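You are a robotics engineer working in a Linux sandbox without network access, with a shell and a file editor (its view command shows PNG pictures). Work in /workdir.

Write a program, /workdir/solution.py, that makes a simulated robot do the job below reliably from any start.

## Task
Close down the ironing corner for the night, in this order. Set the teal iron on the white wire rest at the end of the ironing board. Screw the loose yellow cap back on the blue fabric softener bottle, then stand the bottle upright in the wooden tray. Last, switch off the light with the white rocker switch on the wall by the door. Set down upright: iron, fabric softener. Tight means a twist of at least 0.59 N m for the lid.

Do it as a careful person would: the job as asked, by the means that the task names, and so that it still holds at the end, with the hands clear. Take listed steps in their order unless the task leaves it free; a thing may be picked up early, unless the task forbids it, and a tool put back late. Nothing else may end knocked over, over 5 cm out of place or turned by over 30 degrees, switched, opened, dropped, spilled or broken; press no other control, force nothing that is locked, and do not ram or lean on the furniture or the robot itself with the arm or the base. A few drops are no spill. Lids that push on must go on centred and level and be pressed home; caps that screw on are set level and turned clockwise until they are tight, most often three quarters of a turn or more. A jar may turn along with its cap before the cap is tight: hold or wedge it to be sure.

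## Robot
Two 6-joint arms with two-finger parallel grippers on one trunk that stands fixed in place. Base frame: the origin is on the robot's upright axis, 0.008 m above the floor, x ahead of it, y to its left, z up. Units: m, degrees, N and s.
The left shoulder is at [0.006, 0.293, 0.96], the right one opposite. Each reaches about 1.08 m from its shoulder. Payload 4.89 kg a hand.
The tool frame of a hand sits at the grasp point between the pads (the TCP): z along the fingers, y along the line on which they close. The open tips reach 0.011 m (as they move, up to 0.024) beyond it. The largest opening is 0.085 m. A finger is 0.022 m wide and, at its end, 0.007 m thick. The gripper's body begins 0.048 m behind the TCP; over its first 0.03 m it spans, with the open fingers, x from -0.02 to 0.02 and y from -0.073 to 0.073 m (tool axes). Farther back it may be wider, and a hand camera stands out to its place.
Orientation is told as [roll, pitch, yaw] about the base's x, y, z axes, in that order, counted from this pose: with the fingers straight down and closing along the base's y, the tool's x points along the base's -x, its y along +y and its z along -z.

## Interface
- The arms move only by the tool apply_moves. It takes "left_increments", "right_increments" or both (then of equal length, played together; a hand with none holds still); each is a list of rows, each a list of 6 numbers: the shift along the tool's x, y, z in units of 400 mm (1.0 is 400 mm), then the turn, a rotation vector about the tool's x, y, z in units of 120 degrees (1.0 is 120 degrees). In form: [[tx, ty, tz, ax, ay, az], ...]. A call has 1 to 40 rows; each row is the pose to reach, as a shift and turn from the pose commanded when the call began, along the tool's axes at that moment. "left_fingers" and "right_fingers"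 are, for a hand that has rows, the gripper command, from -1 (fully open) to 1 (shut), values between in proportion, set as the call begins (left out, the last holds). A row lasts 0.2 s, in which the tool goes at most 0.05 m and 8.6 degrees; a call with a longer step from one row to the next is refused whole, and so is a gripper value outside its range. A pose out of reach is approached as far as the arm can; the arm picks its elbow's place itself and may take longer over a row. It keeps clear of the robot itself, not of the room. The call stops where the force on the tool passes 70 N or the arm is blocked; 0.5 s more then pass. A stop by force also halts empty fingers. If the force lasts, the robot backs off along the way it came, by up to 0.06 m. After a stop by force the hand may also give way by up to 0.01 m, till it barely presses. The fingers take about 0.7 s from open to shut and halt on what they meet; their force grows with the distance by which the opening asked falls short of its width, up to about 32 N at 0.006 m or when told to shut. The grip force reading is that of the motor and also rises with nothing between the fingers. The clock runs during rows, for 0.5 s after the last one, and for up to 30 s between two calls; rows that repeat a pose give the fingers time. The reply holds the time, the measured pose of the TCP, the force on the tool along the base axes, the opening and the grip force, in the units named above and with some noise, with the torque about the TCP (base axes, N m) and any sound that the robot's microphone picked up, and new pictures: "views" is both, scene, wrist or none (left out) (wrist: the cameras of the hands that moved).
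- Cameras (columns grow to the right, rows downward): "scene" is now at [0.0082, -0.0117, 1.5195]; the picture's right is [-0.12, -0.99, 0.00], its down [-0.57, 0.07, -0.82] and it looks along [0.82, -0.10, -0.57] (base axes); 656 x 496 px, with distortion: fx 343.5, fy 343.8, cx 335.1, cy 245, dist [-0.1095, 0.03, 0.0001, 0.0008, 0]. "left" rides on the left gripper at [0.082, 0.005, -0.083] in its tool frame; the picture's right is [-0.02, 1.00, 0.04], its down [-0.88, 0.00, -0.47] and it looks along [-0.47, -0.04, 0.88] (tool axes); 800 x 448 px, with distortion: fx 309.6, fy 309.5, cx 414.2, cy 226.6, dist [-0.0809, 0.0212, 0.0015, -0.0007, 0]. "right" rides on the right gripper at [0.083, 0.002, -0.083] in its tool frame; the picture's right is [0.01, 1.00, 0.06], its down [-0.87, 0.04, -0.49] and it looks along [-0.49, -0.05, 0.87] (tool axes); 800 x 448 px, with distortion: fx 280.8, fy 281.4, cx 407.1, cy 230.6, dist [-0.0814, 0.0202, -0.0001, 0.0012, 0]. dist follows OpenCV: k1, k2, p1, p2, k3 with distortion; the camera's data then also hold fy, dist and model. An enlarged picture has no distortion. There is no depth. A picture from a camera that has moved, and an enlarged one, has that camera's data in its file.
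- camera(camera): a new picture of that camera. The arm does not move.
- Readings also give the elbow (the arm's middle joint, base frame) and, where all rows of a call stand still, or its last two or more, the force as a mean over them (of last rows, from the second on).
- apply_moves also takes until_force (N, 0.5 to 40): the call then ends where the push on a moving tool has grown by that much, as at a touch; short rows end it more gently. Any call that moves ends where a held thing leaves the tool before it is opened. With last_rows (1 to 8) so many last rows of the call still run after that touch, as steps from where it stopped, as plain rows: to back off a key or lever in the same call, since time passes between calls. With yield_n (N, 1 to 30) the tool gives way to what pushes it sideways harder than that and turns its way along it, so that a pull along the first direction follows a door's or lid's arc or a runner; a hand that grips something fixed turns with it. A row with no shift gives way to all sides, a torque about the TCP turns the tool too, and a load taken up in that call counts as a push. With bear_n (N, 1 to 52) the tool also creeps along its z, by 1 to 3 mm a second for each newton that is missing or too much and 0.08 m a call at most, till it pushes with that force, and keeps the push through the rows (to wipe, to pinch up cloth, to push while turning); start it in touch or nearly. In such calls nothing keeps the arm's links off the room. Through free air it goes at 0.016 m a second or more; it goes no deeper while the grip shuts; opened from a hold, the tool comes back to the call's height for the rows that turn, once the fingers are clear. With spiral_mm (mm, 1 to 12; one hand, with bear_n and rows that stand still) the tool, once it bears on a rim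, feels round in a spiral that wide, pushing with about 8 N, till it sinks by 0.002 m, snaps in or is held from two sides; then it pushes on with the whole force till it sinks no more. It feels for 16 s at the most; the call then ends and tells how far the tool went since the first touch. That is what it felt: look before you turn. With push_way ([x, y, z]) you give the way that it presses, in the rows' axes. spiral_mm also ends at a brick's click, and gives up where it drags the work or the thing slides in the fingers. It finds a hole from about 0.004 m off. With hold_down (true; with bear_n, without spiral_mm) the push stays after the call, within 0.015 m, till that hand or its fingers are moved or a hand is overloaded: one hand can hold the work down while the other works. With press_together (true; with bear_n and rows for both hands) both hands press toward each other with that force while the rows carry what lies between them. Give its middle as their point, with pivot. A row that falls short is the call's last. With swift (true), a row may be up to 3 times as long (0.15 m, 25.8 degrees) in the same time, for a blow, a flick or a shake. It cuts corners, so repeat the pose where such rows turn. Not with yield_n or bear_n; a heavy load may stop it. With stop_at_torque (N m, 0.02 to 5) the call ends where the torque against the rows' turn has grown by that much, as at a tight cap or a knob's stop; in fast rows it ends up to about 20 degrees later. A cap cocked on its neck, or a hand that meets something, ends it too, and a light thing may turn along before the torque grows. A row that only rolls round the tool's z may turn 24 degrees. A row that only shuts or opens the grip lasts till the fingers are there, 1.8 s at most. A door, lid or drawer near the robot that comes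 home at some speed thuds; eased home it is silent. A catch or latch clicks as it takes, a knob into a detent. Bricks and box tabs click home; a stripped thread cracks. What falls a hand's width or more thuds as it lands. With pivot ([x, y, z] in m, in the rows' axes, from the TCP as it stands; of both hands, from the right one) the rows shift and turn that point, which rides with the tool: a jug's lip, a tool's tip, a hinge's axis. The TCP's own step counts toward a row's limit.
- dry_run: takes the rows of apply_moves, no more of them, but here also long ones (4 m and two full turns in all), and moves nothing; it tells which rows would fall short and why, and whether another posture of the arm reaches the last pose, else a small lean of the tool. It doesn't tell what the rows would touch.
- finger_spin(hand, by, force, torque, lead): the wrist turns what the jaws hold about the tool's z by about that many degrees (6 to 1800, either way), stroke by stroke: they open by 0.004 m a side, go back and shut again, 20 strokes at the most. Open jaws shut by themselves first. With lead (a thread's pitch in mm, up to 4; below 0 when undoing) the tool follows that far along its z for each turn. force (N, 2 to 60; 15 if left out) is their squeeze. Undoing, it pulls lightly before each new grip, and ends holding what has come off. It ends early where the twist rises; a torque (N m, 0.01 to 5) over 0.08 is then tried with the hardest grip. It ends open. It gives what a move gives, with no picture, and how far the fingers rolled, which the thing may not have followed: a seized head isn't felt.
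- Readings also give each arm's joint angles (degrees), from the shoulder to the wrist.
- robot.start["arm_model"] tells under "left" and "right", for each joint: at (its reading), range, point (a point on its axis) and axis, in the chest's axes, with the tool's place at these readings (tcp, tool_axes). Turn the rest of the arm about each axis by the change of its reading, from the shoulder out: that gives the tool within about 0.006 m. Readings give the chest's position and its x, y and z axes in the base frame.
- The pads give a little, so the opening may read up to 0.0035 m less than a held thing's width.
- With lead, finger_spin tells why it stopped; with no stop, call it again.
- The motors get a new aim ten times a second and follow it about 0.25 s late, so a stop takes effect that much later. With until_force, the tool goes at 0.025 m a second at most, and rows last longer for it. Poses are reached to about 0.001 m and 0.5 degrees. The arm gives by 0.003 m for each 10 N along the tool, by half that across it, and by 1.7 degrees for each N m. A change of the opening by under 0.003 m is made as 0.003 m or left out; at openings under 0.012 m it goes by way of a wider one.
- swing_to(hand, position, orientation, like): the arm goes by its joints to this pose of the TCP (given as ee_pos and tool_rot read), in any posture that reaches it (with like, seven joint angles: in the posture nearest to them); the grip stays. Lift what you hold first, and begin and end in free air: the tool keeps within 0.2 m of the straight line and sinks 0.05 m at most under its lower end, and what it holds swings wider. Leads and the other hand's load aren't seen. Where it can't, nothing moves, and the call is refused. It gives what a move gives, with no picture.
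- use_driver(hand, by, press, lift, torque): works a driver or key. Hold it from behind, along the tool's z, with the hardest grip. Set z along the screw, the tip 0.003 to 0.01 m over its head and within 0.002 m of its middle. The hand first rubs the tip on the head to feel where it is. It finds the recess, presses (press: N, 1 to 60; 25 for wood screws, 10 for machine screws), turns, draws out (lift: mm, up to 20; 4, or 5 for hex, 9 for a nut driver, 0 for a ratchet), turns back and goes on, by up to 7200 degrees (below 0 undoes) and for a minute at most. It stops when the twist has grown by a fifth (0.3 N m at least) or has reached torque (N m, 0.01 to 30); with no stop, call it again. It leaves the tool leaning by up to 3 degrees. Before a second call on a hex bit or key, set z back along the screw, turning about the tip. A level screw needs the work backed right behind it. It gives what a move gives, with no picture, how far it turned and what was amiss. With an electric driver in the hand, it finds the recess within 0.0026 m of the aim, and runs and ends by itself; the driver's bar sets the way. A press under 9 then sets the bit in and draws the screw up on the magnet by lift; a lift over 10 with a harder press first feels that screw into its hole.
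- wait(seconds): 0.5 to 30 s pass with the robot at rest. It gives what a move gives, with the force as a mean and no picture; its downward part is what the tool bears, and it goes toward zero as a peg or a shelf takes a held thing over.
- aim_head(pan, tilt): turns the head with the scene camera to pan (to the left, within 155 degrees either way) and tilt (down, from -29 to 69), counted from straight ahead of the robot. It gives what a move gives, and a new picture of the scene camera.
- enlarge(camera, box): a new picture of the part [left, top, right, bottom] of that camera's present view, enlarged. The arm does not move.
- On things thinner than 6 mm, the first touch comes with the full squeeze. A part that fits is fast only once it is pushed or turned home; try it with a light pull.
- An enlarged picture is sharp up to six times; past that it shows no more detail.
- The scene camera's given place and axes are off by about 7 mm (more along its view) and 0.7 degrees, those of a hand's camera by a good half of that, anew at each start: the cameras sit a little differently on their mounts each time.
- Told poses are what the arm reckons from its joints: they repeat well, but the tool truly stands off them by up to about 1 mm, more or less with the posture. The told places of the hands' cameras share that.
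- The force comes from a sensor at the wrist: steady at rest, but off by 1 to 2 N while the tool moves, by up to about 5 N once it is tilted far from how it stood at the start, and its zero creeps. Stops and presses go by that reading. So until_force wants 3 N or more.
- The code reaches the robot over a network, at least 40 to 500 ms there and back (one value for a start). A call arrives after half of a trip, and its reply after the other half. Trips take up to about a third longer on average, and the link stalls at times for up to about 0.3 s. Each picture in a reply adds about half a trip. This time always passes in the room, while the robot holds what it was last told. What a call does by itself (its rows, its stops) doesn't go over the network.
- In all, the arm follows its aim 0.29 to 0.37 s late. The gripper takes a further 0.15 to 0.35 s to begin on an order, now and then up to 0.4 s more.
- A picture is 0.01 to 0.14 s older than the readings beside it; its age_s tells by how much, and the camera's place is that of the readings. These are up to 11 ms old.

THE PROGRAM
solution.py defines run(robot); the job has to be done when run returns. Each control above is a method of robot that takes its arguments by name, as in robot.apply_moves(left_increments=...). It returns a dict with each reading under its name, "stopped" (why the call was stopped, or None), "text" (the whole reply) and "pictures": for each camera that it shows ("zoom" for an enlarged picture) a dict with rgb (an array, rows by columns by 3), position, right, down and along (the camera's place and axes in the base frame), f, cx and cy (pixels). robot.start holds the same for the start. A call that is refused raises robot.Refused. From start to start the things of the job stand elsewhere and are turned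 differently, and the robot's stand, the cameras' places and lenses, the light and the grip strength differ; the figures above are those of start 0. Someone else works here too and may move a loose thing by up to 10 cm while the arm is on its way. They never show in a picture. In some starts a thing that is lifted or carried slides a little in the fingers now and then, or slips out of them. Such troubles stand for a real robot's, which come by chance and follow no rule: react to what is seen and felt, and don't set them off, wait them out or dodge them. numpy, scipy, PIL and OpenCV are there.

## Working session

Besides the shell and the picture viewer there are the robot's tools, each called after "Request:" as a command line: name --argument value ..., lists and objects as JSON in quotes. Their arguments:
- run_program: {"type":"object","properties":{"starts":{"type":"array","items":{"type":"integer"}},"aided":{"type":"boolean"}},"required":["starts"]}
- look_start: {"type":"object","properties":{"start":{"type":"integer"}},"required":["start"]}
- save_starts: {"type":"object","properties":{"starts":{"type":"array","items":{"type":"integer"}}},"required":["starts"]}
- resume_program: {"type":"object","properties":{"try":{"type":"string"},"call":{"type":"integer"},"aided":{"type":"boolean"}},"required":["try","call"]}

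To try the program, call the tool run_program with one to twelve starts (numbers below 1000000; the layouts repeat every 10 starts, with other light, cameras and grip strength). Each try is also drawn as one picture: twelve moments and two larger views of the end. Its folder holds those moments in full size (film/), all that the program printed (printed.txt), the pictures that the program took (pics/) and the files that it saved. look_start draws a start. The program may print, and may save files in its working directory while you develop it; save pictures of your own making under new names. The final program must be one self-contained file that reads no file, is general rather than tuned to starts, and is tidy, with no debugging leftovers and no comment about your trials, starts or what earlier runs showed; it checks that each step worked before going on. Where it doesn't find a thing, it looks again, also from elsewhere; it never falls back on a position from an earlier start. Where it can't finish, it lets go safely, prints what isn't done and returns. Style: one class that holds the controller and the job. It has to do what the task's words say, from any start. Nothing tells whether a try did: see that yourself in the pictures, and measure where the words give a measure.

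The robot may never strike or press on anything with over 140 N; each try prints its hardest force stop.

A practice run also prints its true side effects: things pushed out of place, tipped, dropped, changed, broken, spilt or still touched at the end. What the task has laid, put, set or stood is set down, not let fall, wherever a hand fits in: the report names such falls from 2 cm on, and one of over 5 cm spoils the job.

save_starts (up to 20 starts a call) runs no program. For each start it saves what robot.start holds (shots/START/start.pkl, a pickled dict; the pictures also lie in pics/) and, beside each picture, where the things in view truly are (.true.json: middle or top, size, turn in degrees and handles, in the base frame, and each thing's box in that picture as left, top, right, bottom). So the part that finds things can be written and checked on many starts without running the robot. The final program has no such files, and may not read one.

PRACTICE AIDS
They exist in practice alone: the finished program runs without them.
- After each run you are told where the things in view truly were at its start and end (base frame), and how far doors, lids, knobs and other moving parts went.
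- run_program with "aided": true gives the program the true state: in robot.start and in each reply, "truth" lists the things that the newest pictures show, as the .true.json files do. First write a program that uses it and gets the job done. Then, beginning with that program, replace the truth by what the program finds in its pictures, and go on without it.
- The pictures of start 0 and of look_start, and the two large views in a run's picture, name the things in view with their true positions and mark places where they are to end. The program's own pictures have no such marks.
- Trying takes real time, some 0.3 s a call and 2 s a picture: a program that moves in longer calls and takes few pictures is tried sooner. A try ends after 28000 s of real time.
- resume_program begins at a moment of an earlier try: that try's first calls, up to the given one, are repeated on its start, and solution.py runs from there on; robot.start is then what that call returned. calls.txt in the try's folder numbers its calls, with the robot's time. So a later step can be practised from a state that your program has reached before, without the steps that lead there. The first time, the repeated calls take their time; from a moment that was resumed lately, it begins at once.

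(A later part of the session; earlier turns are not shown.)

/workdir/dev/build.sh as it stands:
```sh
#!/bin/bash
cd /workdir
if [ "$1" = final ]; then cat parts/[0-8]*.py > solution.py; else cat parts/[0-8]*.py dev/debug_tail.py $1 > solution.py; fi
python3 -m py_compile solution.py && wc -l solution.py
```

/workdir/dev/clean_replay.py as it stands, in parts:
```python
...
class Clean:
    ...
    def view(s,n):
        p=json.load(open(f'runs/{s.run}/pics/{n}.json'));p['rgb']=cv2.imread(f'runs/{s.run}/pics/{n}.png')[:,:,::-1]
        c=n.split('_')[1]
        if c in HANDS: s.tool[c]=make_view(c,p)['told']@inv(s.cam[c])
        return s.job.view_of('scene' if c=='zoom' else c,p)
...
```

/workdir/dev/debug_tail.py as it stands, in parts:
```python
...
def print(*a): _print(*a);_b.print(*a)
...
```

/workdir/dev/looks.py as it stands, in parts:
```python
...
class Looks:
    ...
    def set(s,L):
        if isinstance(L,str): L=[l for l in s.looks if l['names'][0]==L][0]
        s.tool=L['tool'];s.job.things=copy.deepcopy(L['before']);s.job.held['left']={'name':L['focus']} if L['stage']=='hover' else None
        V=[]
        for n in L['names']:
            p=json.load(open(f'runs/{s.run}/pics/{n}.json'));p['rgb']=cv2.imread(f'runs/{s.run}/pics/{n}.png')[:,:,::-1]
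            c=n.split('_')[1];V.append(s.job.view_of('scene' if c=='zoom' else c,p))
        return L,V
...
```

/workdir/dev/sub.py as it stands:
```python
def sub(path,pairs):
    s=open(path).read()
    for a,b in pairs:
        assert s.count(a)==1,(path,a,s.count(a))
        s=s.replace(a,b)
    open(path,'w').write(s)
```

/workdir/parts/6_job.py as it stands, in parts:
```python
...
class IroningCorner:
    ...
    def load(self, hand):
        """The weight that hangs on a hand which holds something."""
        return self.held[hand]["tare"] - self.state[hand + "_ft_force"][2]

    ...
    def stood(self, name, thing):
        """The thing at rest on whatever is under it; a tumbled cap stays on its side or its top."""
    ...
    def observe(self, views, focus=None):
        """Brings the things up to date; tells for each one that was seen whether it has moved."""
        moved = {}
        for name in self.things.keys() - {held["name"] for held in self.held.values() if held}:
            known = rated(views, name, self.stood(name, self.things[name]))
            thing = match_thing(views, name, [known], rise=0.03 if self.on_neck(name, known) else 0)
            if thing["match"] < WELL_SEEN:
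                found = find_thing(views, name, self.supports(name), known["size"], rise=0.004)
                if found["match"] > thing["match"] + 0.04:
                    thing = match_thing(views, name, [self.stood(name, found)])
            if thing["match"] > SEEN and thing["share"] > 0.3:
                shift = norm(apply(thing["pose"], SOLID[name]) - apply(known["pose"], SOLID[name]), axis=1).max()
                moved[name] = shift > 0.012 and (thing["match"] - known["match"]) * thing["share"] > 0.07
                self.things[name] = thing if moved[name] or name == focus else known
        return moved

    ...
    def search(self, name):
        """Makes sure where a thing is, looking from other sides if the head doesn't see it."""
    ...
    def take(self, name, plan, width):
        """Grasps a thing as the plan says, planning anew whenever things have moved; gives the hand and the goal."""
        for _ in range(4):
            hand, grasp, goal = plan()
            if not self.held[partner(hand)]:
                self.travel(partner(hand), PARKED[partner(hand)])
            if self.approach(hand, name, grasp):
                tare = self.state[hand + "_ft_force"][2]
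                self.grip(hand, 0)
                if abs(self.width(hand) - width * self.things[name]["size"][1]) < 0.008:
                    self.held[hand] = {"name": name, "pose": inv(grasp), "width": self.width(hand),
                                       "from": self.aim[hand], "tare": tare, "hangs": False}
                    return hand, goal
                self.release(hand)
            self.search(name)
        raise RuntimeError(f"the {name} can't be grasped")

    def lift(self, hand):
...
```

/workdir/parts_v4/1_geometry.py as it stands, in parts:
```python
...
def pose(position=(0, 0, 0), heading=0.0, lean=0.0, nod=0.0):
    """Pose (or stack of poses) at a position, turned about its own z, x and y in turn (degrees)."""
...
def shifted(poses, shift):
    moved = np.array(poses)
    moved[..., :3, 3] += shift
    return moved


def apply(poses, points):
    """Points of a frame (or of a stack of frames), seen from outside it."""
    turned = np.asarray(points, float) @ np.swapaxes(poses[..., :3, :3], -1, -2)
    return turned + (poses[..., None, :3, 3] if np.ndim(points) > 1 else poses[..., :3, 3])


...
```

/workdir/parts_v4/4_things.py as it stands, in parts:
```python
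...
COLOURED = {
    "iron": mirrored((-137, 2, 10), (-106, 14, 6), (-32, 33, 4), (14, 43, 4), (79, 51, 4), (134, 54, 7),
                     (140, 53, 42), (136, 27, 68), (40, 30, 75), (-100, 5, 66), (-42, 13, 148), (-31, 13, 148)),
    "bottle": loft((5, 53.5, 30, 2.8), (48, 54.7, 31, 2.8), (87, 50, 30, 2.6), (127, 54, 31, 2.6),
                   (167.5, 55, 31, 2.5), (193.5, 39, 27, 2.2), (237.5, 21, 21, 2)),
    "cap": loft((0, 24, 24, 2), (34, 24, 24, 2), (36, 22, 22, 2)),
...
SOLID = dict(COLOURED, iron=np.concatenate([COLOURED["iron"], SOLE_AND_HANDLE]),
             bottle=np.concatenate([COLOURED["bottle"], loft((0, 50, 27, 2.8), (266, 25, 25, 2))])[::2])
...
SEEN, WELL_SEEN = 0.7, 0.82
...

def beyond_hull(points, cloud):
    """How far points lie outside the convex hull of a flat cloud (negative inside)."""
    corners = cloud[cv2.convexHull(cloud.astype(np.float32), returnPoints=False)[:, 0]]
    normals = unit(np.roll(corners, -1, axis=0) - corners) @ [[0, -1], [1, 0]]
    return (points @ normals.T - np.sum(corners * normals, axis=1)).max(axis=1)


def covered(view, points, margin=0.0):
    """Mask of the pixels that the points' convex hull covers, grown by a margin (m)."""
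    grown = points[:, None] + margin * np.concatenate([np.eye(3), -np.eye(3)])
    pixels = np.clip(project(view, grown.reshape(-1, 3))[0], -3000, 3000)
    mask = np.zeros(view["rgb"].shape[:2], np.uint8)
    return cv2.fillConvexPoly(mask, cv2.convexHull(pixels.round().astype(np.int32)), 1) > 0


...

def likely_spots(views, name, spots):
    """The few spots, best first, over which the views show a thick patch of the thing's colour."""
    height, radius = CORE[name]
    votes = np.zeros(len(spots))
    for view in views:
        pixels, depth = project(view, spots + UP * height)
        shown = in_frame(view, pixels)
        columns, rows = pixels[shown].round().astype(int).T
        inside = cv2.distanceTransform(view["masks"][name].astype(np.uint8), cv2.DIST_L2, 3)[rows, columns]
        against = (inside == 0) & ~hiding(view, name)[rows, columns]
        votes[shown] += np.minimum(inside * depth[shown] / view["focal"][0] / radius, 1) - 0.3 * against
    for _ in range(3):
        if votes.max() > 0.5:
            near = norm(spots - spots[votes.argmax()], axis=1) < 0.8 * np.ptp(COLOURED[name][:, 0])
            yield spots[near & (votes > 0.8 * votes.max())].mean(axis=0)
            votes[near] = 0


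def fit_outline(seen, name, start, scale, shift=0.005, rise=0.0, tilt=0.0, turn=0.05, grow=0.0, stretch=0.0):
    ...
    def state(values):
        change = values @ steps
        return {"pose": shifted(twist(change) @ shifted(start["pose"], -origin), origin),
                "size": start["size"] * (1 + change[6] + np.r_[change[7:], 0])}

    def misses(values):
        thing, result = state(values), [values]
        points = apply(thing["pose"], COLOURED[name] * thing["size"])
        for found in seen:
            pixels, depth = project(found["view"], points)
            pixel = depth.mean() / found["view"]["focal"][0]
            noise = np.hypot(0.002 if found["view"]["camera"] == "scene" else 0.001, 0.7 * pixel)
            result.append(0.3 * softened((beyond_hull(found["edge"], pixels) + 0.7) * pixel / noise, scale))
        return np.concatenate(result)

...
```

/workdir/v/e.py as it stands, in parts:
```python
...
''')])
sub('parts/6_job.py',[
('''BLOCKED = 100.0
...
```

```bash
cd /workdir && cat > v/t3.py <<'E'
import pickle,numpy as np,collections
R=sum((pickle.load(open(f'v/gain{i}.pkl','rb')) for i in(0,1)),[])
def decide(r,g):
    k=r['known'];t=r['local']
    if r['found'] and r['found']['match']>t['match']+.04: t=r['refit']
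    if not(t['match']>.7 and t['share']>.3): return 'unseen',t
    m=t['shift']>.012 and (t['match']-k['match'])*t['share']>.07
    if g: m=m and t['inside'].sum()>g*k['inside'].sum()
    return ('moved' if m else 'same'),t
for g in (0,1.0,1.02,1.05):
    c=collections.Counter()
    for r in R:
        d,t=decide(r,g);c[(r['d']>0,d,d=='moved' and t['err']>.012)]+=1
    print(g,sorted(c.items()))
for r in R:
    d,t=decide(r,0)
    if (r['d']==0 and (d=='moved' or t['err']>.015 and d=='same')) or (r['d']>0 and (d!='moved' or t['err']>.012 or t['inside'].sum()<1.05*r['known']['inside'].sum())):
        print(r['run'][9:],r['pic'],r['stage'],r['name'],f"d{r['d']*1000:.0f}",d,' | '.join(f"{k} m{x['match']:.2f} s{x['share']:.2f} {x['inside']} e{x['err']*1000:.0f}" for k in('known','local','refit','true') for x in [r[k]] if x and (k!='true' or r['d'])))
E
python3 v/t3.py | cut -c1-230
```

```text
0 [((False, 'moved', np.True_), 6), ((False, 'same', False), 36), ((True, 'moved', np.False_), 568), ((True, 'moved', np.True_), 40), ((True, 'unseen', False), 3)]
1.0 [((False, 'moved', np.True_), 1), ((False, 'same', False), 41), ((True, 'moved', np.False_), 568), ((True, 'moved', np.True_), 40), ((True, 'unseen', False), 3)]
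1.02 [((False, 'moved', np.True_), 1), ((False, 'same', False), 41), ((True, 'moved', np.False_), 566), ((True, 'moved', np.True_), 40), ((True, 'same', False), 2), ((True, 'unseen', False), 3)]
1.05 [((False, 'moved', np.True_), 1), ((False, 'same', False), 41), ((True, 'moved', np.False_), 564), ((True, 'moved', np.True_), 40), ((True, 'same', False), 4), ((True, 'unseen', False), 3)]
62 068_left 2 iron d84 moved known m0.43 s0.72 [5916 9811] e90 | local m0.88 s0.95 [12319 19256] e13 | true m0.94 s0.97 [12627 19773] e0
62 206_left 0 bottle d78 moved known m0.64 s0.84 [ 921 4754] e78 | local m0.83 s0.88 [6036 6397] e17 | true m0.92 s0.90 [6764 6610] e0
64 061_left 1 iron d94 moved known m0.34 s0.73 [1870 3512] e99 | local m0.68 s0.98 [8221 4478] e41 | refit m0.76 s1.00 [10954  5542] e43 | true m0.87 s0.99 [13740  5690] e0
64 066_left 2 iron d69 moved known m0.39 s0.93 [2836 4645] e73 | local m0.71 s0.92 [13308  6515] e41 | refit m0.76 s1.00 [12416  6648] e62 | true m0.86 s0.93 [15139  6686] e0
64 208_left 0 bottle d88 moved known m0.33 s0.60 [3805 1446] e88 | local m0.94 s0.89 [12808  6719] e12 | true m0.89 s0.83 [13125  6897] e0
66 162_right 0 iron d0 same known m0.79 s0.58 [ 732 4719] e0 | local m0.84 s0.51 [ 678 4503] e37
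68 214_left 0 bottle d84 moved known m0.15 s0.48 [ 871 1422] e86 | local m0.89 s0.89 [11927  6685] e28 | true m0.92 s0.86 [12088  6777] e0
70 202_left 0 bottle d55 moved known m0.27 s0.62 [7292 3981] e55 | local m0.88 s0.97 [14053  8790] e18 | true m0.87 s0.84 [14334  9687] e0
70 221_left hover tray d92 moved known m0.49 s0.72 [1994 3491] e94 | local m0.91 s0.97 [3284 5518] e13 | true m0.95 s0.97 [3802 5734] e0
72 139_right 2 bottle d67 moved known m0.32 s0.56 [88119  1706] e67 | local m0.90 s1.00 [86494  6635] e2 | true m0.90 s1.00 [86062  6650] e0
74 064_zoom head iron d0 same known m0.81 s0.83 [11890] e0 | local m0.87 s0.91 [11785] e33
74 069_left 0 iron d88 moved known m0.28 s0.61 [2580 2089] e91 | local m0.56 s0.82 [ 4487 10037] e47 | refit m0.94 s1.00 [ 9598 13791] e13 | true m0.88 s1.00 [ 9349 13810] e0
74 079_left 2 iron d87 moved known m0.13 s0.29 [4226 1735] e92 | local m0.12 s0.27 [2365 1984] e122 | refit m0.75 s1.00 [10142 12285] e62 | true m0.89 s0.95 [12056 13281] e0
74 157_right 2 bottle d34 moved known m0.64 s0.91 [59554  5293] e34 | local m0.90 s1.00 [57921  7590] e7 | true m0.90 s1.00 [57781  7561] e0
74 227_left 2 bottle d74 moved known m0.35 s0.62 [17408  2646] e74 | local m0.87 s0.83 [33156  4278] e16 | true m0.88 s0.77 [34631  4563] e0
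78 105_left 2 bottle d90 moved known m0.64 s1.00 [18564  4093] e90 | local m0.89 s0.95 [31400  5224] e14 | true m0.93 s0.98 [31820  5365] e0
80 060_right 1 iron d89 moved known m0.46 s0.66 [6135 7537] e90 | local m0.89 s0.93 [ 8236 12084] e12 | true m0.93 s0.97 [ 8393 12180] e0
80 132_right 0 iron d0 same known m0.80 s0.59 [1849 2562] e0 | local m0.84 s0.53 [1844 2476] e35
80 205_left 1 bottle d73 moved known m0.38 s0.61 [12450   622] e73 | local m0.85 s1.00 [22305  8294] e16 | true m0.93 s0.87 [23620  9180] e0
123452 143_right 2 bottle d77 moved known m0.49 s1.00 [35719  1594] e77 | local m0.86 s1.00 [64108  6418] e12 | true m0.89 s1.00 [64619  6660] e0
123452 173_left 2 tray d0 same known m0.70 s0.20 [  0 119] e0 | local m0.77 s0.35 [  0 170] e36
31416 100_right 1 bottle d86 moved known m0.11 s0.61 [   0 1081] e89 | local m0.88 s1.00 [21573  6619] e12 | true m0.94 s0.96 [22771  6788] e0
31416 133_right 1 bottle d69 moved known m0.53 s1.00 [1288   34] e70 | local m0.78 s1.00 [48626  8268] e16 | refit m0.80 s0.93 [55501  8332] e30 | true m0.97 s1.00 [55039  9013] e0
555558 055_left 0 iron d82 moved known m0.42 s0.85 [ 2258 11303] e86 | local m0.87 s1.00 [ 9634 20378] e17 | true m0.94 s1.00 [10304 21576] e0
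777775 201_left 0 bottle d70 moved known m0.00 s0.35 [1 0] e71 | local m0.84 s0.90 [13922  9092] e30 | true m0.90 s0.84 [14345  9691] e0
909099 136_right 1 bottle d34 moved known m0.71 s1.00 [37073  8052] e34 | local m0.77 s1.00 [48495  7098] e35 | refit m0.81 s1.00 [48189  7764] e37 | true m0.97 s1.00 [47551  9335] e0
63 133_right 0 bottle d97 moved known m0.51 s1.00 [13432  1417] e97 | local m0.84 s1.00 [24488  9471] e15 | true m0.94 s0.99 [25452 10840] e0
63 205_left 1 bottle d75 moved known m0.20 s0.52 [6340 2558] e75 | local m0.87 s0.97 [15728  9283] e18 | true m0.92 s0.90 [15742  9868] e0
67 074_left hover tray d0 moved known m0.54 s0.35 [2261 1498] e0 | local m0.57 s0.37 [2261 1493] e6 | refit m0.79 s0.79 [2255 1176] e77
67 098_left 0 bottle d92 moved known m0.53 s0.87 [4392 5652] e93 | local m0.82 s1.00 [11925  7757] e27 | true m0.97 s0.99 [13484  8510] e0
67 107_left 2 bottle d68 moved known m0.30 s0.71 [10821  2650] e69 | local m0.86 s1.00 [34271  7315] e18 | true m0.97 s0.99 [35988  8540] e0
67 142_right 2 bottle d30 moved known m0.59 s1.00 [39545  6929] e32 | local m0.82 s0.93 [68461  8818] e32 | refit m0.80 s1.00 [69594 10147] e1 | true m0.80 s1.00 [69490 10138] e0
71 103_left 2 bottle d80 moved known m0.48 s0.98 [7767 3078] e81 | local m0.82 s1.00 [20764  4997] e18 | true m0.95 s0.98 [23009  5375] e0
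71 129_right 0 bottle d42 moved known m0.65 s0.92 [24356  4015] e42 | local m0.97 s1.00 [24630  5134] e1 | true m0.97 s0.99 [24620  5142] e0
75 136_right 1 iron d0 same known m0.75 s0.39 [   0 4660] e0 | local m0.80 s0.36 [   0 4651] e22 | refit m0.80 s0.36 [   0 4654] e24
75 141_right 2 bottle d78 moved known m0.54 s1.00 [33696  2581] e79 | local m0.74 s1.00 [69804  4601] e28 | refit m0.85 s1.00 [75971  4636] e4 | true m0.84 s1.00 [75624  4636] e0
77 077_left hover tray d0 moved known m0.49 s0.27 [1156 1384] e0 | local m0.50 s0.27 [1156 1384] e4 | refit m0.87 s0.56 [1156 1296] e59
77 080_left placed iron d0 same known m0.70 s1.00 [15430 11940] e0 | local m0.76 s0.97 [11904 13248] e37 | refit m0.76 s0.97 [11904 13248] e37
77 088_left 0 iron d0 moved known m0.61 s0.88 [10604  9828] e0 | local m0.88 s0.94 [16786 12359] e38
77 088_left 0 iron d33 moved known m0.47 s0.84 [7021 8019] e42 | local m0.88 s0.94 [16786 12359] e38 | true m0.61 s0.88 [10604  9828] e0
77 147_right 2 bottle d57 moved known m0.49 s0.84 [19610  5224] e57 | local m0.82 s1.00 [64243  9470] e2 | refit m0.79 s0.92 [61248  8153] e36 | true m0.82 s1.00 [64329  9530] e0
77 214_left 1 bottle d82 moved known m0.67 s0.97 [15550  7537] e83 | local m0.89 s0.81 [21373 10455] e12 | true m0.92 s0.83 [21431 10930] e0
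81 219_left hover tray d96 moved known m0.29 s1.00 [2006 2467] e94 | local m0.89 s1.00 [7041 4181] e16 | true m0.94 s1.00 [7178 4224] e0
161801 055_left 0 iron d72 moved known m0.58 s0.86 [ 7813 12516] e73 | local m0.88 s1.00 [12080 13982] e14 | true m0.95 s1.00 [13768 14419] e0
271827 140_right 2 bottle d0 same known m0.80 s1.00 [83013 10057] e0 | local m0.84 s0.94 [84595  8670] e35
271827 140_right 2 bottle d42 moved known m0.41 s0.78 [33737  3859] e44 | local m0.81 s1.00 [83457 10072] e2 | refit m0.84 s0.94 [84597  8675] e35 | true m0.80 s1.00 [83013 10057] e0
400004 064_left 2 iron d57 unseen known m0.31 s0.49 [6138 5346] e66 | local m0.18 s0.32 [3078 2794] e136 | refit m0.65 s0.69 [11383 10145] e25 | true m0.64 s0.65 [11444 10219] e0
400004 099_left 2 iron d0 moved known m0.62 s0.63 [11727  9113] e0 | local m0.65 s0.67 [11672  9090] e21 | refit m0.77 s0.95 [10356  7105] e106
400004 099_left 2 iron d76 moved known m0.20 s0.46 [5841 1348] e80 | local m0.11 s0.27 [4214 1175] e121 | refit m0.77 s0.95 [10356  7105] e106 | true m0.62 s0.63 [11727  9113] e0
400004 118_left 2 iron d0 moved known m0.62 s0.64 [11310  9346] e0 | local m0.65 s0.67 [11230  9323] e20 | refit m0.79 s0.98 [9980 7095] e112
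400004 118_left 2 iron d67 moved known m0.22 s0.47 [6137 2274] e75 | local m0.11 s0.28 [3885 1242] e123 | refit m0.79 s0.98 [9980 7095] e112 | true m0.62 s0.64 [11310  9346] e0
400004 327_left 1 iron d93 moved known m0.48 s0.83 [5077 4037] e95 | local m0.73 s0.93 [12549  6888] e43 | refit m0.75 s0.95 [11336  9021] e402 | true m0.93 s0.99 [14569 10068] e0
400004 345_left 1 iron d94 moved known m0.57 s0.84 [5313 4136] e98 | local m0.73 s0.93 [12519  6904] e42 | refit m0.72 s0.93 [11444  8012] e398 | true m0.93 s0.99 [14497 10077] e0
400004 362_left 1 iron d84 moved known m0.25 s0.47 [6537 6333] e85 | local m0.73 s1.00 [8167 9366] e76 | refit m0.73 s0.93 [11487  8054] e398 | true m0.94 s0.99 [14426 10132] e0
400004 380_left 1 iron d98 moved known m0.51 s0.83 [4271 4084] e101 | local m0.72 s0.92 [12498  7002] e40 | refit m0.72 s0.92 [11588  8080] e399 | true m0.94 s0.99 [14501 10143] e0
400004 384_left 2 iron d98 unseen known m0.04 s0.20 [4539  818] e107 | local m0.21 s0.42 [4934 5369] e115 | refit m0.64 s0.67 [11273  9207] e21 | true m0.62 s0.63 [11290  9241] e0
8484 061_zoom head iron d0 same known m0.78 s0.79 [7559] e0 | local m0.82 s0.83 [7559] e16 | refit m0.82 s0.84 [7540] e16
8484 076_left 2 iron d0 moved known m0.67 s0.68 [13179 11998] e0 | local m0.68 s0.72 [12843 11906] e23 | refit m0.80 s0.98 [12327  9033] e109
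8484 076_left 2 iron d37 moved known m0.51 s0.66 [6954 9207] e42 | local m0.68 s0.72 [12902 11903] e23 | refit m0.80 s0.98 [12327  9033] e109 | true m0.67 s0.68 [13179 11998] e0
8484 092_left 2 iron d71 unseen known m0.27 s0.45 [6564 6439] e80 | local m0.29 s0.45 [6551 7553] e128 | refit m0.61 s0.66 [13356 11933] e52 | true m0.68 s0.68 [13399 12016] e0
8484 229_left 0 bottle d30 moved known m0.82 s0.80 [15089  6439] e31 | local m0.97 s0.87 [15197  6484] e7 | true m0.95 s0.86 [15154  6400] e0
```

```bash
cd /workdir && diff -r parts parts_v4 && cmp solution.py <(cat parts/[0-8]*.py) && echo "unchanged v4"; cat dev/sub.py; grep -n 'COLOURED\[name\] \* ' parts/*.py
```

```text
unchanged v4
def sub(path,pairs):
    s=open(path).read()
    for a,b in pairs:
        assert s.count(a)==1,(path,a,s.count(a))
        s=s.replace(a,b)
    open(path,'w').write(s)
parts/4_things.py:73:    points = np.concatenate([apply(thing["pose"], COLOURED[name] * thing["size"]) for thing in things])
parts/4_things.py:79:    points, overlaps, shares = apply(thing["pose"], COLOURED[name] * thing["size"]), [0.0], [0.1]
parts/4_things.py:123:        points = apply(thing["pose"], COLOURED[name] * thing["size"])
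```

```bash
cd /workdir && diff -r parts parts_v4 && cat > v/e1.py <<'E'
exec(open('dev/sub.py').read())
sub('parts/4_things.py',[
('''def beyond_hull(points, cloud):''','''def coloured_points(name, thing):
    return apply(thing["pose"], COLOURED[name] * thing["size"])


def beyond_hull(points, cloud):'''),
('''np.concatenate([apply(thing["pose"], COLOURED[name] * thing["size"]) for thing in things])''','''np.concatenate([coloured_points(name, thing) for thing in things])'''),
('''points, overlaps, shares = apply(thing["pose"], COLOURED[name] * thing["size"]), [0.0], [0.1]''','''points, overlaps, shares = coloured_points(name, thing), [0.0], [0.1]'''),
('''        thing, result = state(values), [values]
        points = apply(thing["pose"], COLOURED[name] * thing["size"])
''','''        points, result = coloured_points(name, state(values)), [values]
'''),
('''def likely_spots(views, name, spots):''','''def colour_gain(views, name, thing, rival):
    """How much more of its colour the thing's outline takes in than its rival's, as shares summed over the views."""
    own, other = (np.array([view["masks"][name][covered(view, coloured_points(name, fit))].sum() for view in views])
                  for fit in (thing, rival))
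    return np.sum((own - other) / (np.maximum(own, other) + 200))


def likely_spots(views, name, spots):'''),
])
sub('parts/6_job.py',[
('''        """Brings the things up to date; tells for each one that was seen whether it has moved."""
''','''        """Brings the things up to date; tells for each one that was seen whether it has moved.

        A partly hidden thing fits in many places, so a new place counts only if it explains more of the colour.
        """
'''),
('''            if thing["match"] > SEEN and thing["share"] > 0.3:
                shift = norm(apply(thing["pose"], SOLID[name]) - apply(known["pose"], SOLID[name]), axis=1).max()
                moved[name] = shift > 0.012 and (thing["match"] - known["match"]) * thing["share"] > 0.07
''','''            elsewhere = norm(apply(thing["pose"] - known["pose"], SOLID[name]), axis=1).max() > 0.012
            if elsewhere and colour_gain(views, name, thing, known) < 0.01:
                thing = known
            if thing["match"] > SEEN and thing["share"] > 0.3:
                moved[name] = elsewhere and (thing["match"] - known["match"]) * thing["share"] > 0.07
'''),
('''            self.search(name)
        raise RuntimeError(f"the {name} can't be grasped")''','''            self.search(name)
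        self.snags[hand].append(self.things[name]["pose"] @ grasp)
        raise RuntimeError(f"the {name} can't be grasped")'''),
])
E
python3 v/e1.py && diff -r parts parts_v4 | head -80
cat > dev/t_observe.py <<'E'
# observe() on all recorded looks (no move) and with simulated moves
exec(open('/workdir/dev/looks.py').read())
def dist(name,a,b):
    A=apply(a['pose'],SOLID[name]);B=apply(b['pose'],SOLID[name])
    return norm(A-B,axis=1).max() if name=='iron' else cdist(A,B).min(1).max() if name!='cap' else norm(A.mean(0)-B.mean(0))
rng=np.random.default_rng(7+int(sys.argv[1]));c=collections.Counter()
for run in sorted(os.path.basename(f)[:-4] for f in glob.glob('dev/looks/*.pkl'))[int(sys.argv[1])::2]:
    K=Looks(run);job=K.job
    for i,L in enumerate(K.looks):
        L,V=K.set(L);focus=L['focus'] if L['stage'] in(0,'placed') else None
        m=job.observe(V,focus);c['looks']+=1
        old=[n for n in L['moved'] if L['moved'][n]];new=[n for n in m if m[n]]
        if (old or new or focus and focus not in m) and not(run=='034_start400004' and i>16): print(run,L['names'][0],L['stage'],'old',old,'new',new,'FOCUS UNSEEN' if focus and focus not in m else '')
        if new or (run=='034_start400004' and 14<i<58): continue
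        name=L['focus'] if L['stage'] in(0,1,2) else 'tray' if L['stage']=='hover' and 'cap' not in job.things else None
        if name:
            true=job.stood(name,L['before'][name]);a=rng.uniform(0,7);d=rng.uniform(.02,.1)
            job.things=copy.deepcopy(L['before'])
            job.things[name]=dict(true,pose=shifted(true['pose']@pose(heading=rng.uniform(-5,5)),d*np.array([np.cos(a),np.sin(a),0])))
            m=job.observe(V,focus);c[str(m.get(name))]+=1
            if not m.get(name): print('   missed',run,L['names'][0],L['stage'],name,round(d*1000),m.get(name),'left',round(dist(name,job.things[name],true)*1000))
print(c)
E
export OMP_NUM_THREADS=1 OPENBLAS_NUM_THREADS=1; time (python3 dev/t_observe.py 0 > v/o0.txt 2>&1 & python3 dev/t_observe.py 1 > v/o1.txt 2>&1; wait); cat v/o0.txt v/o1.txt
```

```text
diff -r parts/4_things.py parts_v4/4_things.py
37,40d36
< def coloured_points(name, thing):
<     return apply(thing["pose"], COLOURED[name] * thing["size"])
< 
< 
77c73
<     points = np.concatenate([coloured_points(name, thing) for thing in things])
---
>     points = np.concatenate([apply(thing["pose"], COLOURED[name] * thing["size"]) for thing in things])
83c79
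<     points, overlaps, shares = coloured_points(name, thing), [0.0], [0.1]
---
>     points, overlaps, shares = apply(thing["pose"], COLOURED[name] * thing["size"]), [0.0], [0.1]
91,97d86
< def colour_gain(views, name, thing, rival):
<     """How much more of its colour the thing's outline takes in than its rival's, as shares summed over the views."""
<     own, other = (np.array([view["masks"][name][covered(view, coloured_points(name, fit))].sum() for view in views])
<                   for fit in (thing, rival))
<     return np.sum((own - other) / (np.maximum(own, other) + 200))
< 
< 
133c122,123
<         points, result = coloured_points(name, state(values)), [values]
---
>         thing, result = state(values), [values]
>         points = apply(thing["pose"], COLOURED[name] * thing["size"])
diff -r parts/6_job.py parts_v4/6_job.py
331,334c331
<         """Brings the things up to date; tells for each one that was seen whether it has moved.
< 
<         A partly hidden thing fits in many places, so a new place counts only if it explains more of the colour.
<         """
---
>         """Brings the things up to date; tells for each one that was seen whether it has moved."""
343,345d339
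<             elsewhere = norm(apply(thing["pose"] - known["pose"], SOLID[name]), axis=1).max() > 0.012
<             if elsewhere and colour_gain(views, name, thing, known) < 0.01:
<                 thing = known
347c341,342
<                 moved[name] = elsewhere and (thing["match"] - known["match"]) * thing["share"] > 0.07
---
>                 shift = norm(apply(thing["pose"], SOLID[name]) - apply(known["pose"], SOLID[name]), axis=1).max()
>                 moved[name] = shift > 0.012 and (thing["match"] - known["match"]) * thing["share"] > 0.07
411d405
<         self.snags[hand].append(self.things[name]["pose"] @ grasp)
032_start66 082_zoom head old ['iron'] new ['iron'] 
032_start68 060_left 1 old ['iron'] new ['iron'] 
033_start74 061_left 1 old ['iron'] new ['iron'] 
034_start555558 060_left 1 old ['iron'] new ['iron'] 
034_start555558 143_zoom head old ['bottle'] new ['bottle'] 
Counter({'looks': 547, 'True': 281})
032_start67 074_left hover old ['tray'] new [] 
032_start67 085_left 0 old ['tray'] new ['tray'] 
032_start67 090_zoom head old ['tray'] new ['tray'] 
033_start73 059_right 1 old ['iron'] new ['iron'] 
033_start77 077_left hover old ['tray'] new [] 
033_start77 080_left placed old [] new [] FOCUS UNSEEN
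033_start77 088_left 0 old ['iron'] new ['iron'] 
033_start77 094_zoom head old ['tray'] new ['tray'] 
   missed 034_start400004 064_left 2 iron 38 None left 42
034_start400004 083_zoom head old ['iron'] new ['iron'] 
034_start400004 099_left 2 old ['iron'] new [] 
034_start400004 103_zoom head old ['iron'] new ['iron'] 
034_start400004 118_left 2 old ['iron'] new [] 
034_start400004 122_zoom head old ['iron'] new ['iron'] 
   missed 034_start400004 384_left 2 iron 47 None left 55
034_start8484 058_left 1 old ['iron'] new ['iron'] 
034_start8484 076_left 2 old ['iron'] new [] 
034_start8484 079_zoom head old ['iron'] new ['iron'] 
   missed 034_start8484 092_left 2 iron 81 None left 86
Counter({'looks': 616, 'True': 295, 'None': 3})
real	2m16.714s
user	4m1.145s
sys	0m4.053s
```

```bash
cd /workdir && dev/build.sh final && cp -r parts parts_v5 && awk 'length>120' solution.py | wc -l
```

```text
1285 solution.py
0
```

Request:
run_program --starts '[400004,8484,77]'

```text
start 400004: the program ran to its end; ended at 441 s after 216 calls; force stops 0; side effects: none; picture: runs/038_start400004/film.png
truly, at the start (base frame, m): iron middle [0.754, 0.028, 0.947], turned -146.0 degrees; ironing board iron rest top [0.541, -0.058, 0.853], turned 50.0 degrees; fabric softener middle [0.761, 0.4, 1.003], turned 7.0 degrees; guest amenity tray top [0.946, 0.3, 0.878], turned 58.0 degrees; laundry light switch middle [0.655, -0.387, 1.193], turned to 12.0 degrees (shut -12.0, open 12.0)
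truly, at the end (base frame, m): iron middle [0.535, -0.063, 0.929], turned 140.0 degrees; fabric softener middle [0.946, 0.3, 1.009], turned 63.0 degrees; guest amenity tray top [0.946, 0.3, 0.878], turned 58.0 degrees; laundry light switch middle [0.655, -0.387, 1.192], turned to -12.0 degrees (shut -12.0, open 12.0)
truly, parts that move: laundry light switch turns from -12 (shut) to 12 (open) degrees: 12 at the start, -12 to 12 on the way, -12 at the end; iron heat dial turns from 0 (shut) to 270 (open) degrees: 0 at the start, 0 to 0 on the way, 0 at the end; laundry door knob turns from 0 (shut) to 50 (open) degrees: -0 at the start, -0 to -0 on the way, -0 at the end
The ironing corner is closed down.

start 8484: the program ran to its end; ended at 396 s after 211 calls; force stops 0; side effects: none; picture: runs/038_start8484/film.png
truly, at the start (base frame, m): iron middle [0.754, 0.028, 0.947], turned -146.0 degrees; ironing board iron rest top [0.541, -0.058, 0.853], turned 50.0 degrees; fabric softener middle [0.761, 0.4, 1.003], turned 7.0 degrees; guest amenity tray top [0.946, 0.3, 0.878], turned 58.0 degrees; laundry light switch middle [0.655, -0.387, 1.193], turned to 12.0 degrees (shut -12.0, open 12.0)
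truly, at the end (base frame, m): iron middle [0.536, -0.065, 0.929], turned 140.0 degrees; fabric softener middle [0.948, 0.3, 1.009], turned 60.0 degrees; guest amenity tray top [0.946, 0.3, 0.878], turned 58.0 degrees; laundry light switch middle [0.655, -0.387, 1.192], turned to -12.0 degrees (shut -12.0, open 12.0)
truly, parts that move: laundry light switch turns from -12 (shut) to 12 (open) degrees: 12 at the start, -12 to 12 on the way, -12 at the end; iron heat dial turns from 0 (shut) to 270 (open) degrees: 0 at the start, 0 to 0 on the way, 0 at the end; laundry door knob turns from 0 (shut) to 50 (open) degrees: -0 at the start, -0 to -0 on the way, -0 at the end
The ironing corner is closed down.

start 77: the program ran to its end; ended at 485 s after 210 calls; force stops 0; side effects: none; picture: runs/038_start77/film.png
truly, at the start (base frame, m): iron middle [0.695, 0.196, 0.957], turned -41.0 degrees; ironing board iron rest top [0.576, 0.057, 0.863], turned 51.0 degrees; fabric softener middle [0.805, 0.251, 1.013], turned 130.0 degrees; guest amenity tray top [1.007, 0.489, 0.888], turned -130.0 degrees; laundry light switch middle [0.671, -0.297, 1.203], turned to 12.0 degrees (shut -12.0, open 12.0)
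truly, at the end (base frame, m): iron middle [0.569, 0.052, 0.939], turned -40.0 degrees; fabric softener middle [0.987, 0.463, 1.019], turned 52.0 degrees; laundry light switch middle [0.671, -0.297, 1.202], turned to -12.0 degrees (shut -12.0, open 12.0)
truly, parts that move: laundry light switch turns from -12 (shut) to 12 (open) degrees: 12 at the start, -12 to 12 on the way, -12 at the end; iron heat dial turns from 0 (shut) to 270 (open) degrees: 0 at the start, 0 to 0 on the way, 0 at the end; laundry door knob turns from 0 (shut) to 50 (open) degrees: -0 at the start, -0 to -0 on the way, -0 at the end
The ironing corner is closed down.
```

Request:
resume_program --try "034_start400004" --call 64

```text
start 400004: the program ran to its end; ended at 559 s after 215 calls; force stops 0; side effects: none; picture: runs/039_start400004/film.png
truly, at the start (base frame, m): iron middle [0.754, 0.028, 0.947], turned -146.0 degrees; ironing board iron rest top [0.541, -0.058, 0.853], turned 50.0 degrees; fabric softener middle [0.761, 0.4, 1.003], turned 7.0 degrees; guest amenity tray top [0.946, 0.3, 0.878], turned 58.0 degrees; laundry light switch middle [0.655, -0.387, 1.193], turned to 12.0 degrees (shut -12.0, open 12.0)
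truly, at the end (base frame, m): iron middle [0.535, -0.063, 0.929], turned 140.0 degrees; fabric softener middle [0.946, 0.299, 1.009], turned 62.0 degrees; guest amenity tray top [0.946, 0.3, 0.878], turned 58.0 degrees; laundry light switch middle [0.655, -0.387, 1.192], turned to -12.0 degrees (shut -12.0, open 12.0)
truly, parts that move: laundry light switch turns from -12 (shut) to 12 (open) degrees: 12 at the start, -12 to 12 on the way, -12 at the end; iron heat dial turns from 0 (shut) to 270 (open) degrees: 0 at the start, 0 to 0 on the way, 0 at the end; laundry door knob turns from 0 (shut) to 50 (open) degrees: -0 at the start, -0 to -0 on the way, -0 at the end
The ironing corner is closed down.
```

Request:
run_program --starts '[82,83,84,85,86,87,88,89,90,91,92,93]'

```text
start 82: the program ran to its end; ended at 408 s after 209 calls; force stops 0; side effects: none; picture: runs/040_start82/film.png
truly, at the start (base frame, m): iron middle [0.524, 0.119, 0.955], turned -57.0 degrees; ironing board iron rest top [0.461, -0.038, 0.861], turned 48.0 degrees; fabric softener middle [0.707, 0.156, 1.011], turned -75.0 degrees; guest amenity tray top [0.842, 0.441, 0.886], turned -19.0 degrees; laundry light switch middle [0.663, -0.382, 1.201], turned to 12.0 degrees (shut -12.0, open 12.0); iron heat dial middle [0.533, 0.107, 0.959], turned to 0.0 degrees (shut 0.0, open 270.0)
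truly, at the end (base frame, m): iron middle [0.455, -0.043, 0.937], turned -42.0 degrees; fabric softener middle [0.843, 0.441, 1.018], turned -18.0 degrees; guest amenity tray top [0.842, 0.441, 0.886], turned -19.0 degrees; laundry light switch middle [0.663, -0.382, 1.2], turned to -12.0 degrees (shut -12.0, open 12.0)
truly, parts that move: laundry light switch turns from -12 (shut) to 12 (open) degrees: 12 at the start, -12 to 12 on the way, -12 at the end; iron heat dial turns from 0 (shut) to 270 (open) degrees: 0 at the start, 0 to 0 on the way, 0 at the end; laundry door knob turns from 0 (shut) to 50 (open) degrees: -0 at the start, -0 to -0 on the way, -0 at the end
The ironing corner is closed down.

start 83: the program ran to its end; ended at 388 s after 211 calls; force stops 0; side effects: none; picture: runs/040_start83/film.png
truly, at the start (base frame, m): iron middle [0.539, -0.089, 0.96], turned 134.0 degrees; ironing board iron rest top [0.453, -0.193, 0.866], turned 39.0 degrees; fabric softener middle [0.719, 0.009, 1.016], turned -138.0 degrees; guest amenity tray top [0.859, 0.22, 0.891], turned -55.0 degrees; laundry light switch middle [0.585, -0.469, 1.206], turned to 12.0 degrees (shut -12.0, open 12.0); iron heat dial middle [0.529, -0.079, 0.964], turned to 0.0 degrees (shut 0.0, open 270.0)
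truly, at the end (base frame, m): iron middle [0.447, -0.198, 0.942], turned 128.0 degrees; fabric softener middle [0.857, 0.219, 1.022], turned -56.0 degrees; guest amenity tray top [0.859, 0.22, 0.891], turned -55.0 degrees; laundry light switch middle [0.585, -0.469, 1.205], turned to -12.0 degrees (shut -12.0, open 12.0)
truly, parts that move: laundry light switch turns from -12 (shut) to 12 (open) degrees: 12 at the start, -12 to 12 on the way, -12 at the end; iron heat dial turns from 0 (shut) to 270 (open) degrees: 0 at the start, 0 to 0 on the way, 0 at the end; laundry door knob turns from 0 (shut) to 50 (open) degrees: -0 at the start, -0 to -0 on the way, -0 at the end
The ironing corner is closed down.

start 84: the program ran to its end; ended at 440 s after 223 calls; force stops 0; side effects: none; picture: runs/040_start84/film.png
truly, at the start (base frame, m): iron middle [0.754, 0.028, 0.947], turned -146.0 degrees; ironing board iron rest top [0.541, -0.058, 0.853], turned 50.0 degrees; fabric softener middle [0.761, 0.4, 1.003], turned 7.0 degrees; guest amenity tray top [0.946, 0.3, 0.878], turned 58.0 degrees; laundry light switch middle [0.655, -0.387, 1.193], turned to 12.0 degrees (shut -12.0, open 12.0)
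truly, at the end (base frame, m): iron middle [0.534, -0.064, 0.929], turned 140.0 degrees; fabric softener middle [0.947, 0.3, 1.009], turned 62.0 degrees; guest amenity tray top [0.946, 0.3, 0.878], turned 58.0 degrees; laundry light switch middle [0.655, -0.387, 1.192], turned to -12.0 degrees (shut -12.0, open 12.0)
truly, parts that move: laundry light switch turns from -12 (shut) to 12 (open) degrees: 12 at the start, -12 to 12 on the way, -12 at the end; iron heat dial turns from 0 (shut) to 270 (open) degrees: 0 at the start, 0 to 0 on the way, 0 at the end; laundry door knob turns from 0 (shut) to 50 (open) degrees: -0 at the start, -0 to -0 on the way, -0 at the end
The ironing corner is closed down.

start 85: the program ran to its end; ended at 402 s after 209 calls; force stops 0; side effects: none; picture: runs/040_start85/film.png
truly, at the start (base frame, m): iron middle [0.583, -0.01, 0.95], turned -36.0 degrees; ironing board iron rest top [0.482, -0.126, 0.856], turned 43.0 degrees; fabric softener middle [0.799, -0.041, 1.006], turned 38.0 degrees; guest amenity tray top [0.961, 0.38, 0.881], turned -21.0 degrees
truly, at the end (base frame, m): iron middle [0.474, -0.129, 0.932], turned -47.0 degrees; fabric softener middle [0.962, 0.38, 1.012], turned 9.0 degrees; guest amenity tray top [0.961, 0.38, 0.881], turned -21.0 degrees; laundry light switch middle [0.667, -0.36, 1.195], turned to -12.0 degrees (shut -12.0, open 12.0)
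truly, parts that move: iron heat dial turns from 0 (shut) to 270 (open) degrees: 0 at the start, 0 to 0 on the way, 0 at the end; laundry light switch turns from -12 (shut) to 12 (open) degrees: 12 at the start, -12 to 12 on the way, -12 at the end; laundry door knob turns from 0 (shut) to 50 (open) degrees: -0 at the start, -0 to -0 on the way, -0 at the end
The ironing corner is closed down.

start 86: the program ran to its end; ended at 448 s after 209 calls; force stops 0; side effects: none; picture: runs/040_start86/film.png
truly, at the start (base frame, m): iron middle [0.613, -0.069, 0.964], turned -37.0 degrees; ironing board iron rest top [0.484, -0.181, 0.87], turned 39.0 degrees; fabric softener middle [0.738, 0.008, 1.02], turned -16.0 degrees; guest amenity tray top [0.863, 0.212, 0.894], turned -111.0 degrees; laundry light switch middle [0.644, -0.435, 1.21], turned to 12.0 degrees (shut -12.0, open 12.0)
truly, at the end (base frame, m): iron middle [0.475, -0.184, 0.946], turned -51.0 degrees; fabric softener middle [0.864, 0.211, 1.026], turned 68.0 degrees; guest amenity tray top [0.863, 0.212, 0.894], turned -111.0 degrees; laundry light switch middle [0.644, -0.435, 1.209], turned to -12.0 degrees (shut -12.0, open 12.0)
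truly, parts that move: laundry light switch turns from -12 (shut) to 12 (open) degrees: 12 at the start, -12 to 12 on the way, -12 at the end; iron heat dial turns from 0 (shut) to 270 (open) degrees: 0 at the start, 0 to 0 on the way, 0 at the end; laundry door knob turns from 0 (shut) to 50 (open) degrees: -0 at the start, -0 to -0 on the way, -0 at the end
The ironing corner is closed down.

start 87: the program ran to its end; ended at 416 s after 210 calls; force stops 0; side effects: none; picture: runs/040_start87/film.png
truly, at the start (base frame, m): iron middle [0.695, 0.196, 0.957], turned -41.0 degrees; ironing board iron rest top [0.576, 0.057, 0.863], turned 51.0 degrees; fabric softener middle [0.805, 0.251, 1.013], turned 130.0 degrees; guest amenity tray top [1.007, 0.489, 0.888], turned -130.0 degrees; laundry light switch middle [0.671, -0.297, 1.203], turned to 12.0 degrees (shut -12.0, open 12.0)
truly, at the end (base frame, m): iron middle [0.569, 0.051, 0.939], turned -40.0 degrees; fabric softener middle [1.007, 0.488, 1.019], turned 48.0 degrees; guest amenity tray top [1.007, 0.489, 0.888], turned -130.0 degrees; laundry light switch middle [0.671, -0.297, 1.202], turned to -12.0 degrees (shut -12.0, open 12.0)
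truly, parts that move: laundry light switch turns from -12 (shut) to 12 (open) degrees: 12 at the start, -12 to 12 on the way, -12 at the end; iron heat dial turns from 0 (shut) to 270 (open) degrees: 0 at the start, 0 to 0 on the way, 0 at the end; laundry door knob turns from 0 (shut) to 50 (open) degrees: -0 at the start, -0 to -0 on the way, -0 at the end
The ironing corner is closed down.

start 88: the program ran to its end; ended at 418 s after 212 calls; force stops 0; side effects: none; picture: runs/040_start88/film.png
truly, at the start (base frame, m): iron middle [0.612, 0.003, 0.955], turned 93.0 degrees; ironing board iron rest top [0.459, -0.072, 0.86], turned 41.0 degrees; fabric softener middle [0.818, 0.186, 1.011], turned -32.0 degrees; guest amenity tray top [0.963, 0.447, 0.885], turned -150.0 degrees; laundry light switch middle [0.583, -0.402, 1.201], turned to 12.0 degrees (shut -12.0, open 12.0)
truly, at the end (base frame, m): iron middle [0.454, -0.076, 0.937], turned 130.0 degrees; fabric softener middle [0.964, 0.446, 1.017], turned -118.0 degrees; guest amenity tray top [0.963, 0.447, 0.885], turned -150.0 degrees; laundry light switch middle [0.583, -0.402, 1.2], turned to -12.0 degrees (shut -12.0, open 12.0)
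truly, parts that move: laundry light switch turns from -12 (shut) to 12 (open) degrees: 12 at the start, -12 to 12 on the way, -12 at the end; iron heat dial turns from 0 (shut) to 270 (open) degrees: 0 at the start, 0 to 0 on the way, 0 at the end; laundry door knob turns from 0 (shut) to 50 (open) degrees: -0 at the start, -0 to -0 on the way, -0 at the end
The ironing corner is closed down.

start 89: the program ran to its end; ended at 450 s after 209 calls; force stops 0; side effects: none; picture: runs/040_start89/film.png
truly, at the start (base frame, m): iron middle [0.579, -0.009, 0.96], turned -61.0 degrees; ironing board iron rest top [0.432, -0.124, 0.865], turned 40.0 degrees; fabric softener middle [0.719, 0.032, 1.015], turned -34.0 degrees; guest amenity tray top [0.943, 0.169, 0.89], turned 144.0 degrees; laundry light switch middle [0.59, -0.38, 1.205], turned to 12.0 degrees (shut -12.0, open 12.0)
truly, at the end (base frame, m): iron middle [0.425, -0.128, 0.941], turned -50.0 degrees; fabric softener middle [0.944, 0.168, 1.022], turned 113.0 degrees; guest amenity tray top [0.943, 0.169, 0.89], turned 144.0 degrees; laundry light switch middle [0.59, -0.38, 1.204], turned to -12.0 degrees (shut -12.0, open 12.0)
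truly, parts that move: laundry light switch turns from -12 (shut) to 12 (open) degrees: 12 at the start, -12 to 12 on the way, -12 at the end; iron heat dial turns from 0 (shut) to 270 (open) degrees: 0 at the start, 0 to 0 on the way, 0 at the end; laundry door knob turns from 0 (shut) to 50 (open) degrees: -0 at the start, -0 to -0 on the way, -0 at the end
The ironing corner is closed down.

start 90: the program ran to its end; ended at 403 s after 209 calls; force stops 0; side effects: none; picture: runs/040_start90/film.png
truly, at the start (base frame, m): iron middle [0.698, -0.072, 0.947], turned -40.0 degrees; ironing board iron rest top [0.532, -0.136, 0.853], turned 46.0 degrees; fabric softener middle [0.863, 0.174, 1.003], turned 129.0 degrees; guest amenity tray top [0.949, 0.38, 0.878], turned -80.0 degrees; laundry light switch middle [0.615, -0.386, 1.193], turned to 12.0 degrees (shut -12.0, open 12.0)
truly, at the end (base frame, m): iron middle [0.524, -0.139, 0.929], turned -44.0 degrees; fabric softener middle [0.951, 0.381, 1.009], turned 101.0 degrees; guest amenity tray top [0.949, 0.38, 0.878], turned -80.0 degrees; laundry light switch middle [0.615, -0.386, 1.192], turned to -12.0 degrees (shut -12.0, open 12.0)
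truly, parts that move: laundry light switch turns from -12 (shut) to 12 (open) degrees: 12 at the start, -12 to 12 on the way, -12 at the end; iron heat dial turns from 0 (shut) to 270 (open) degrees: 0 at the start, 0 to 0 on the way, 0 at the end; laundry door knob turns from 0 (shut) to 50 (open) degrees: -0 at the start, -0 to -0 on the way, -0 at the end
The ironing corner is closed down.

start 91: the program ran to its end; ended at 389 s after 210 calls; force stops 0; side effects: none; picture: runs/040_start91/film.png
truly, at the start (base frame, m): iron middle [0.498, 0.057, 0.959], turned 125.0 degrees; ironing board iron rest top [0.457, -0.053, 0.864], turned 50.0 degrees; fabric softener middle [0.747, 0.155, 1.015], turned -140.0 degrees; guest amenity tray top [0.871, 0.388, 0.889], turned -87.0 degrees; laundry light switch middle [0.654, -0.28, 1.205], turned to 12.0 degrees (shut -12.0, open 12.0); iron heat dial middle [0.489, 0.069, 0.962], turned to 0.0 degrees (shut 0.0, open 270.0)
truly, at the end (base frame, m): iron middle [0.451, -0.057, 0.94], turned 139.0 degrees; fabric softener middle [0.867, 0.385, 1.02], turned -86.0 degrees; guest amenity tray top [0.871, 0.388, 0.889], turned -87.0 degrees; laundry light switch middle [0.654, -0.28, 1.204], turned to -12.0 degrees (shut -12.0, open 12.0)
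truly, parts that move: laundry light switch turns from -12 (shut) to 12 (open) degrees: 12 at the start, -12 to 12 on the way, -12 at the end; iron heat dial turns from 0 (shut) to 270 (open) degrees: 0 at the start, 0 to 0 on the way, 0 at the end; laundry door knob turns from 0 (shut) to 50 (open) degrees: -0 at the start, -0 to -0 on the way, -0 at the end
The ironing corner is closed down.

start 92: the program ran to its end; ended at 415 s after 211 calls; force stops 0; side effects: none; picture: runs/040_start92/film.png
truly, at the start (base frame, m): iron middle [0.524, 0.119, 0.955], turned -57.0 degrees; ironing board iron rest top [0.461, -0.038, 0.861], turned 48.0 degrees; fabric softener middle [0.707, 0.156, 1.011], turned -75.0 degrees; guest amenity tray top [0.842, 0.442, 0.886], turned -18.0 degrees; laundry light switch middle [0.663, -0.382, 1.201], turned to 12.0 degrees (shut -12.0, open 12.0); iron heat dial middle [0.532, 0.107, 0.959], turned to 0.0 degrees (shut 0.0, open 270.0)
truly, at the end (base frame, m): iron middle [0.453, -0.043, 0.937], turned -42.0 degrees; fabric softener middle [0.837, 0.44, 1.018], turned -19.0 degrees; guest amenity tray top [0.842, 0.441, 0.886], turned -18.0 degrees; laundry light switch middle [0.663, -0.382, 1.2], turned to -12.0 degrees (shut -12.0, open 12.0)
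truly, parts that move: laundry light switch turns from -12 (shut) to 12 (open) degrees: 12 at the start, -12 to 12 on the way, -12 at the end; iron heat dial turns from 0 (shut) to 270 (open) degrees: 0 at the start, 0 to 0 on the way, 0 at the end; laundry door knob turns from 0 (shut) to 50 (open) degrees: -0 at the start, -0 to -0 on the way, -0 at the end
The ironing corner is closed down.

start 93: the program ran to its end; ended at 416 s after 211 calls; force stops 0; side effects: none; picture: runs/040_start93/film.png
truly, at the start (base frame, m): iron middle [0.539, -0.089, 0.96], turned 134.0 degrees; ironing board iron rest top [0.453, -0.193, 0.866], turned 39.0 degrees; fabric softener middle [0.719, 0.009, 1.016], turned -138.0 degrees; guest amenity tray top [0.859, 0.22, 0.891], turned -55.0 degrees; laundry light switch middle [0.585, -0.469, 1.206], turned to 12.0 degrees (shut -12.0, open 12.0)
truly, at the end (base frame, m): iron middle [0.445, -0.196, 0.942], turned 129.0 degrees; fabric softener middle [0.859, 0.22, 1.022], turned -55.0 degrees; guest amenity tray top [0.858, 0.22, 0.891], turned -55.0 degrees; laundry light switch middle [0.585, -0.469, 1.205], turned to -12.0 degrees (shut -12.0, open 12.0)
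truly, parts that move: laundry light switch turns from -12 (shut) to 12 (open) degrees: 12 at the start, -12 to 12 on the way, -12 at the end; iron heat dial turns from 0 (shut) to 270 (open) degrees: 0 at the start, 0 to 0 on the way, 0 at the end; laundry door knob turns from 0 (shut) to 50 (open) degrees: -0 at the start, -0 to -0 on the way, -0 at the end
The ironing corner is closed down.
```

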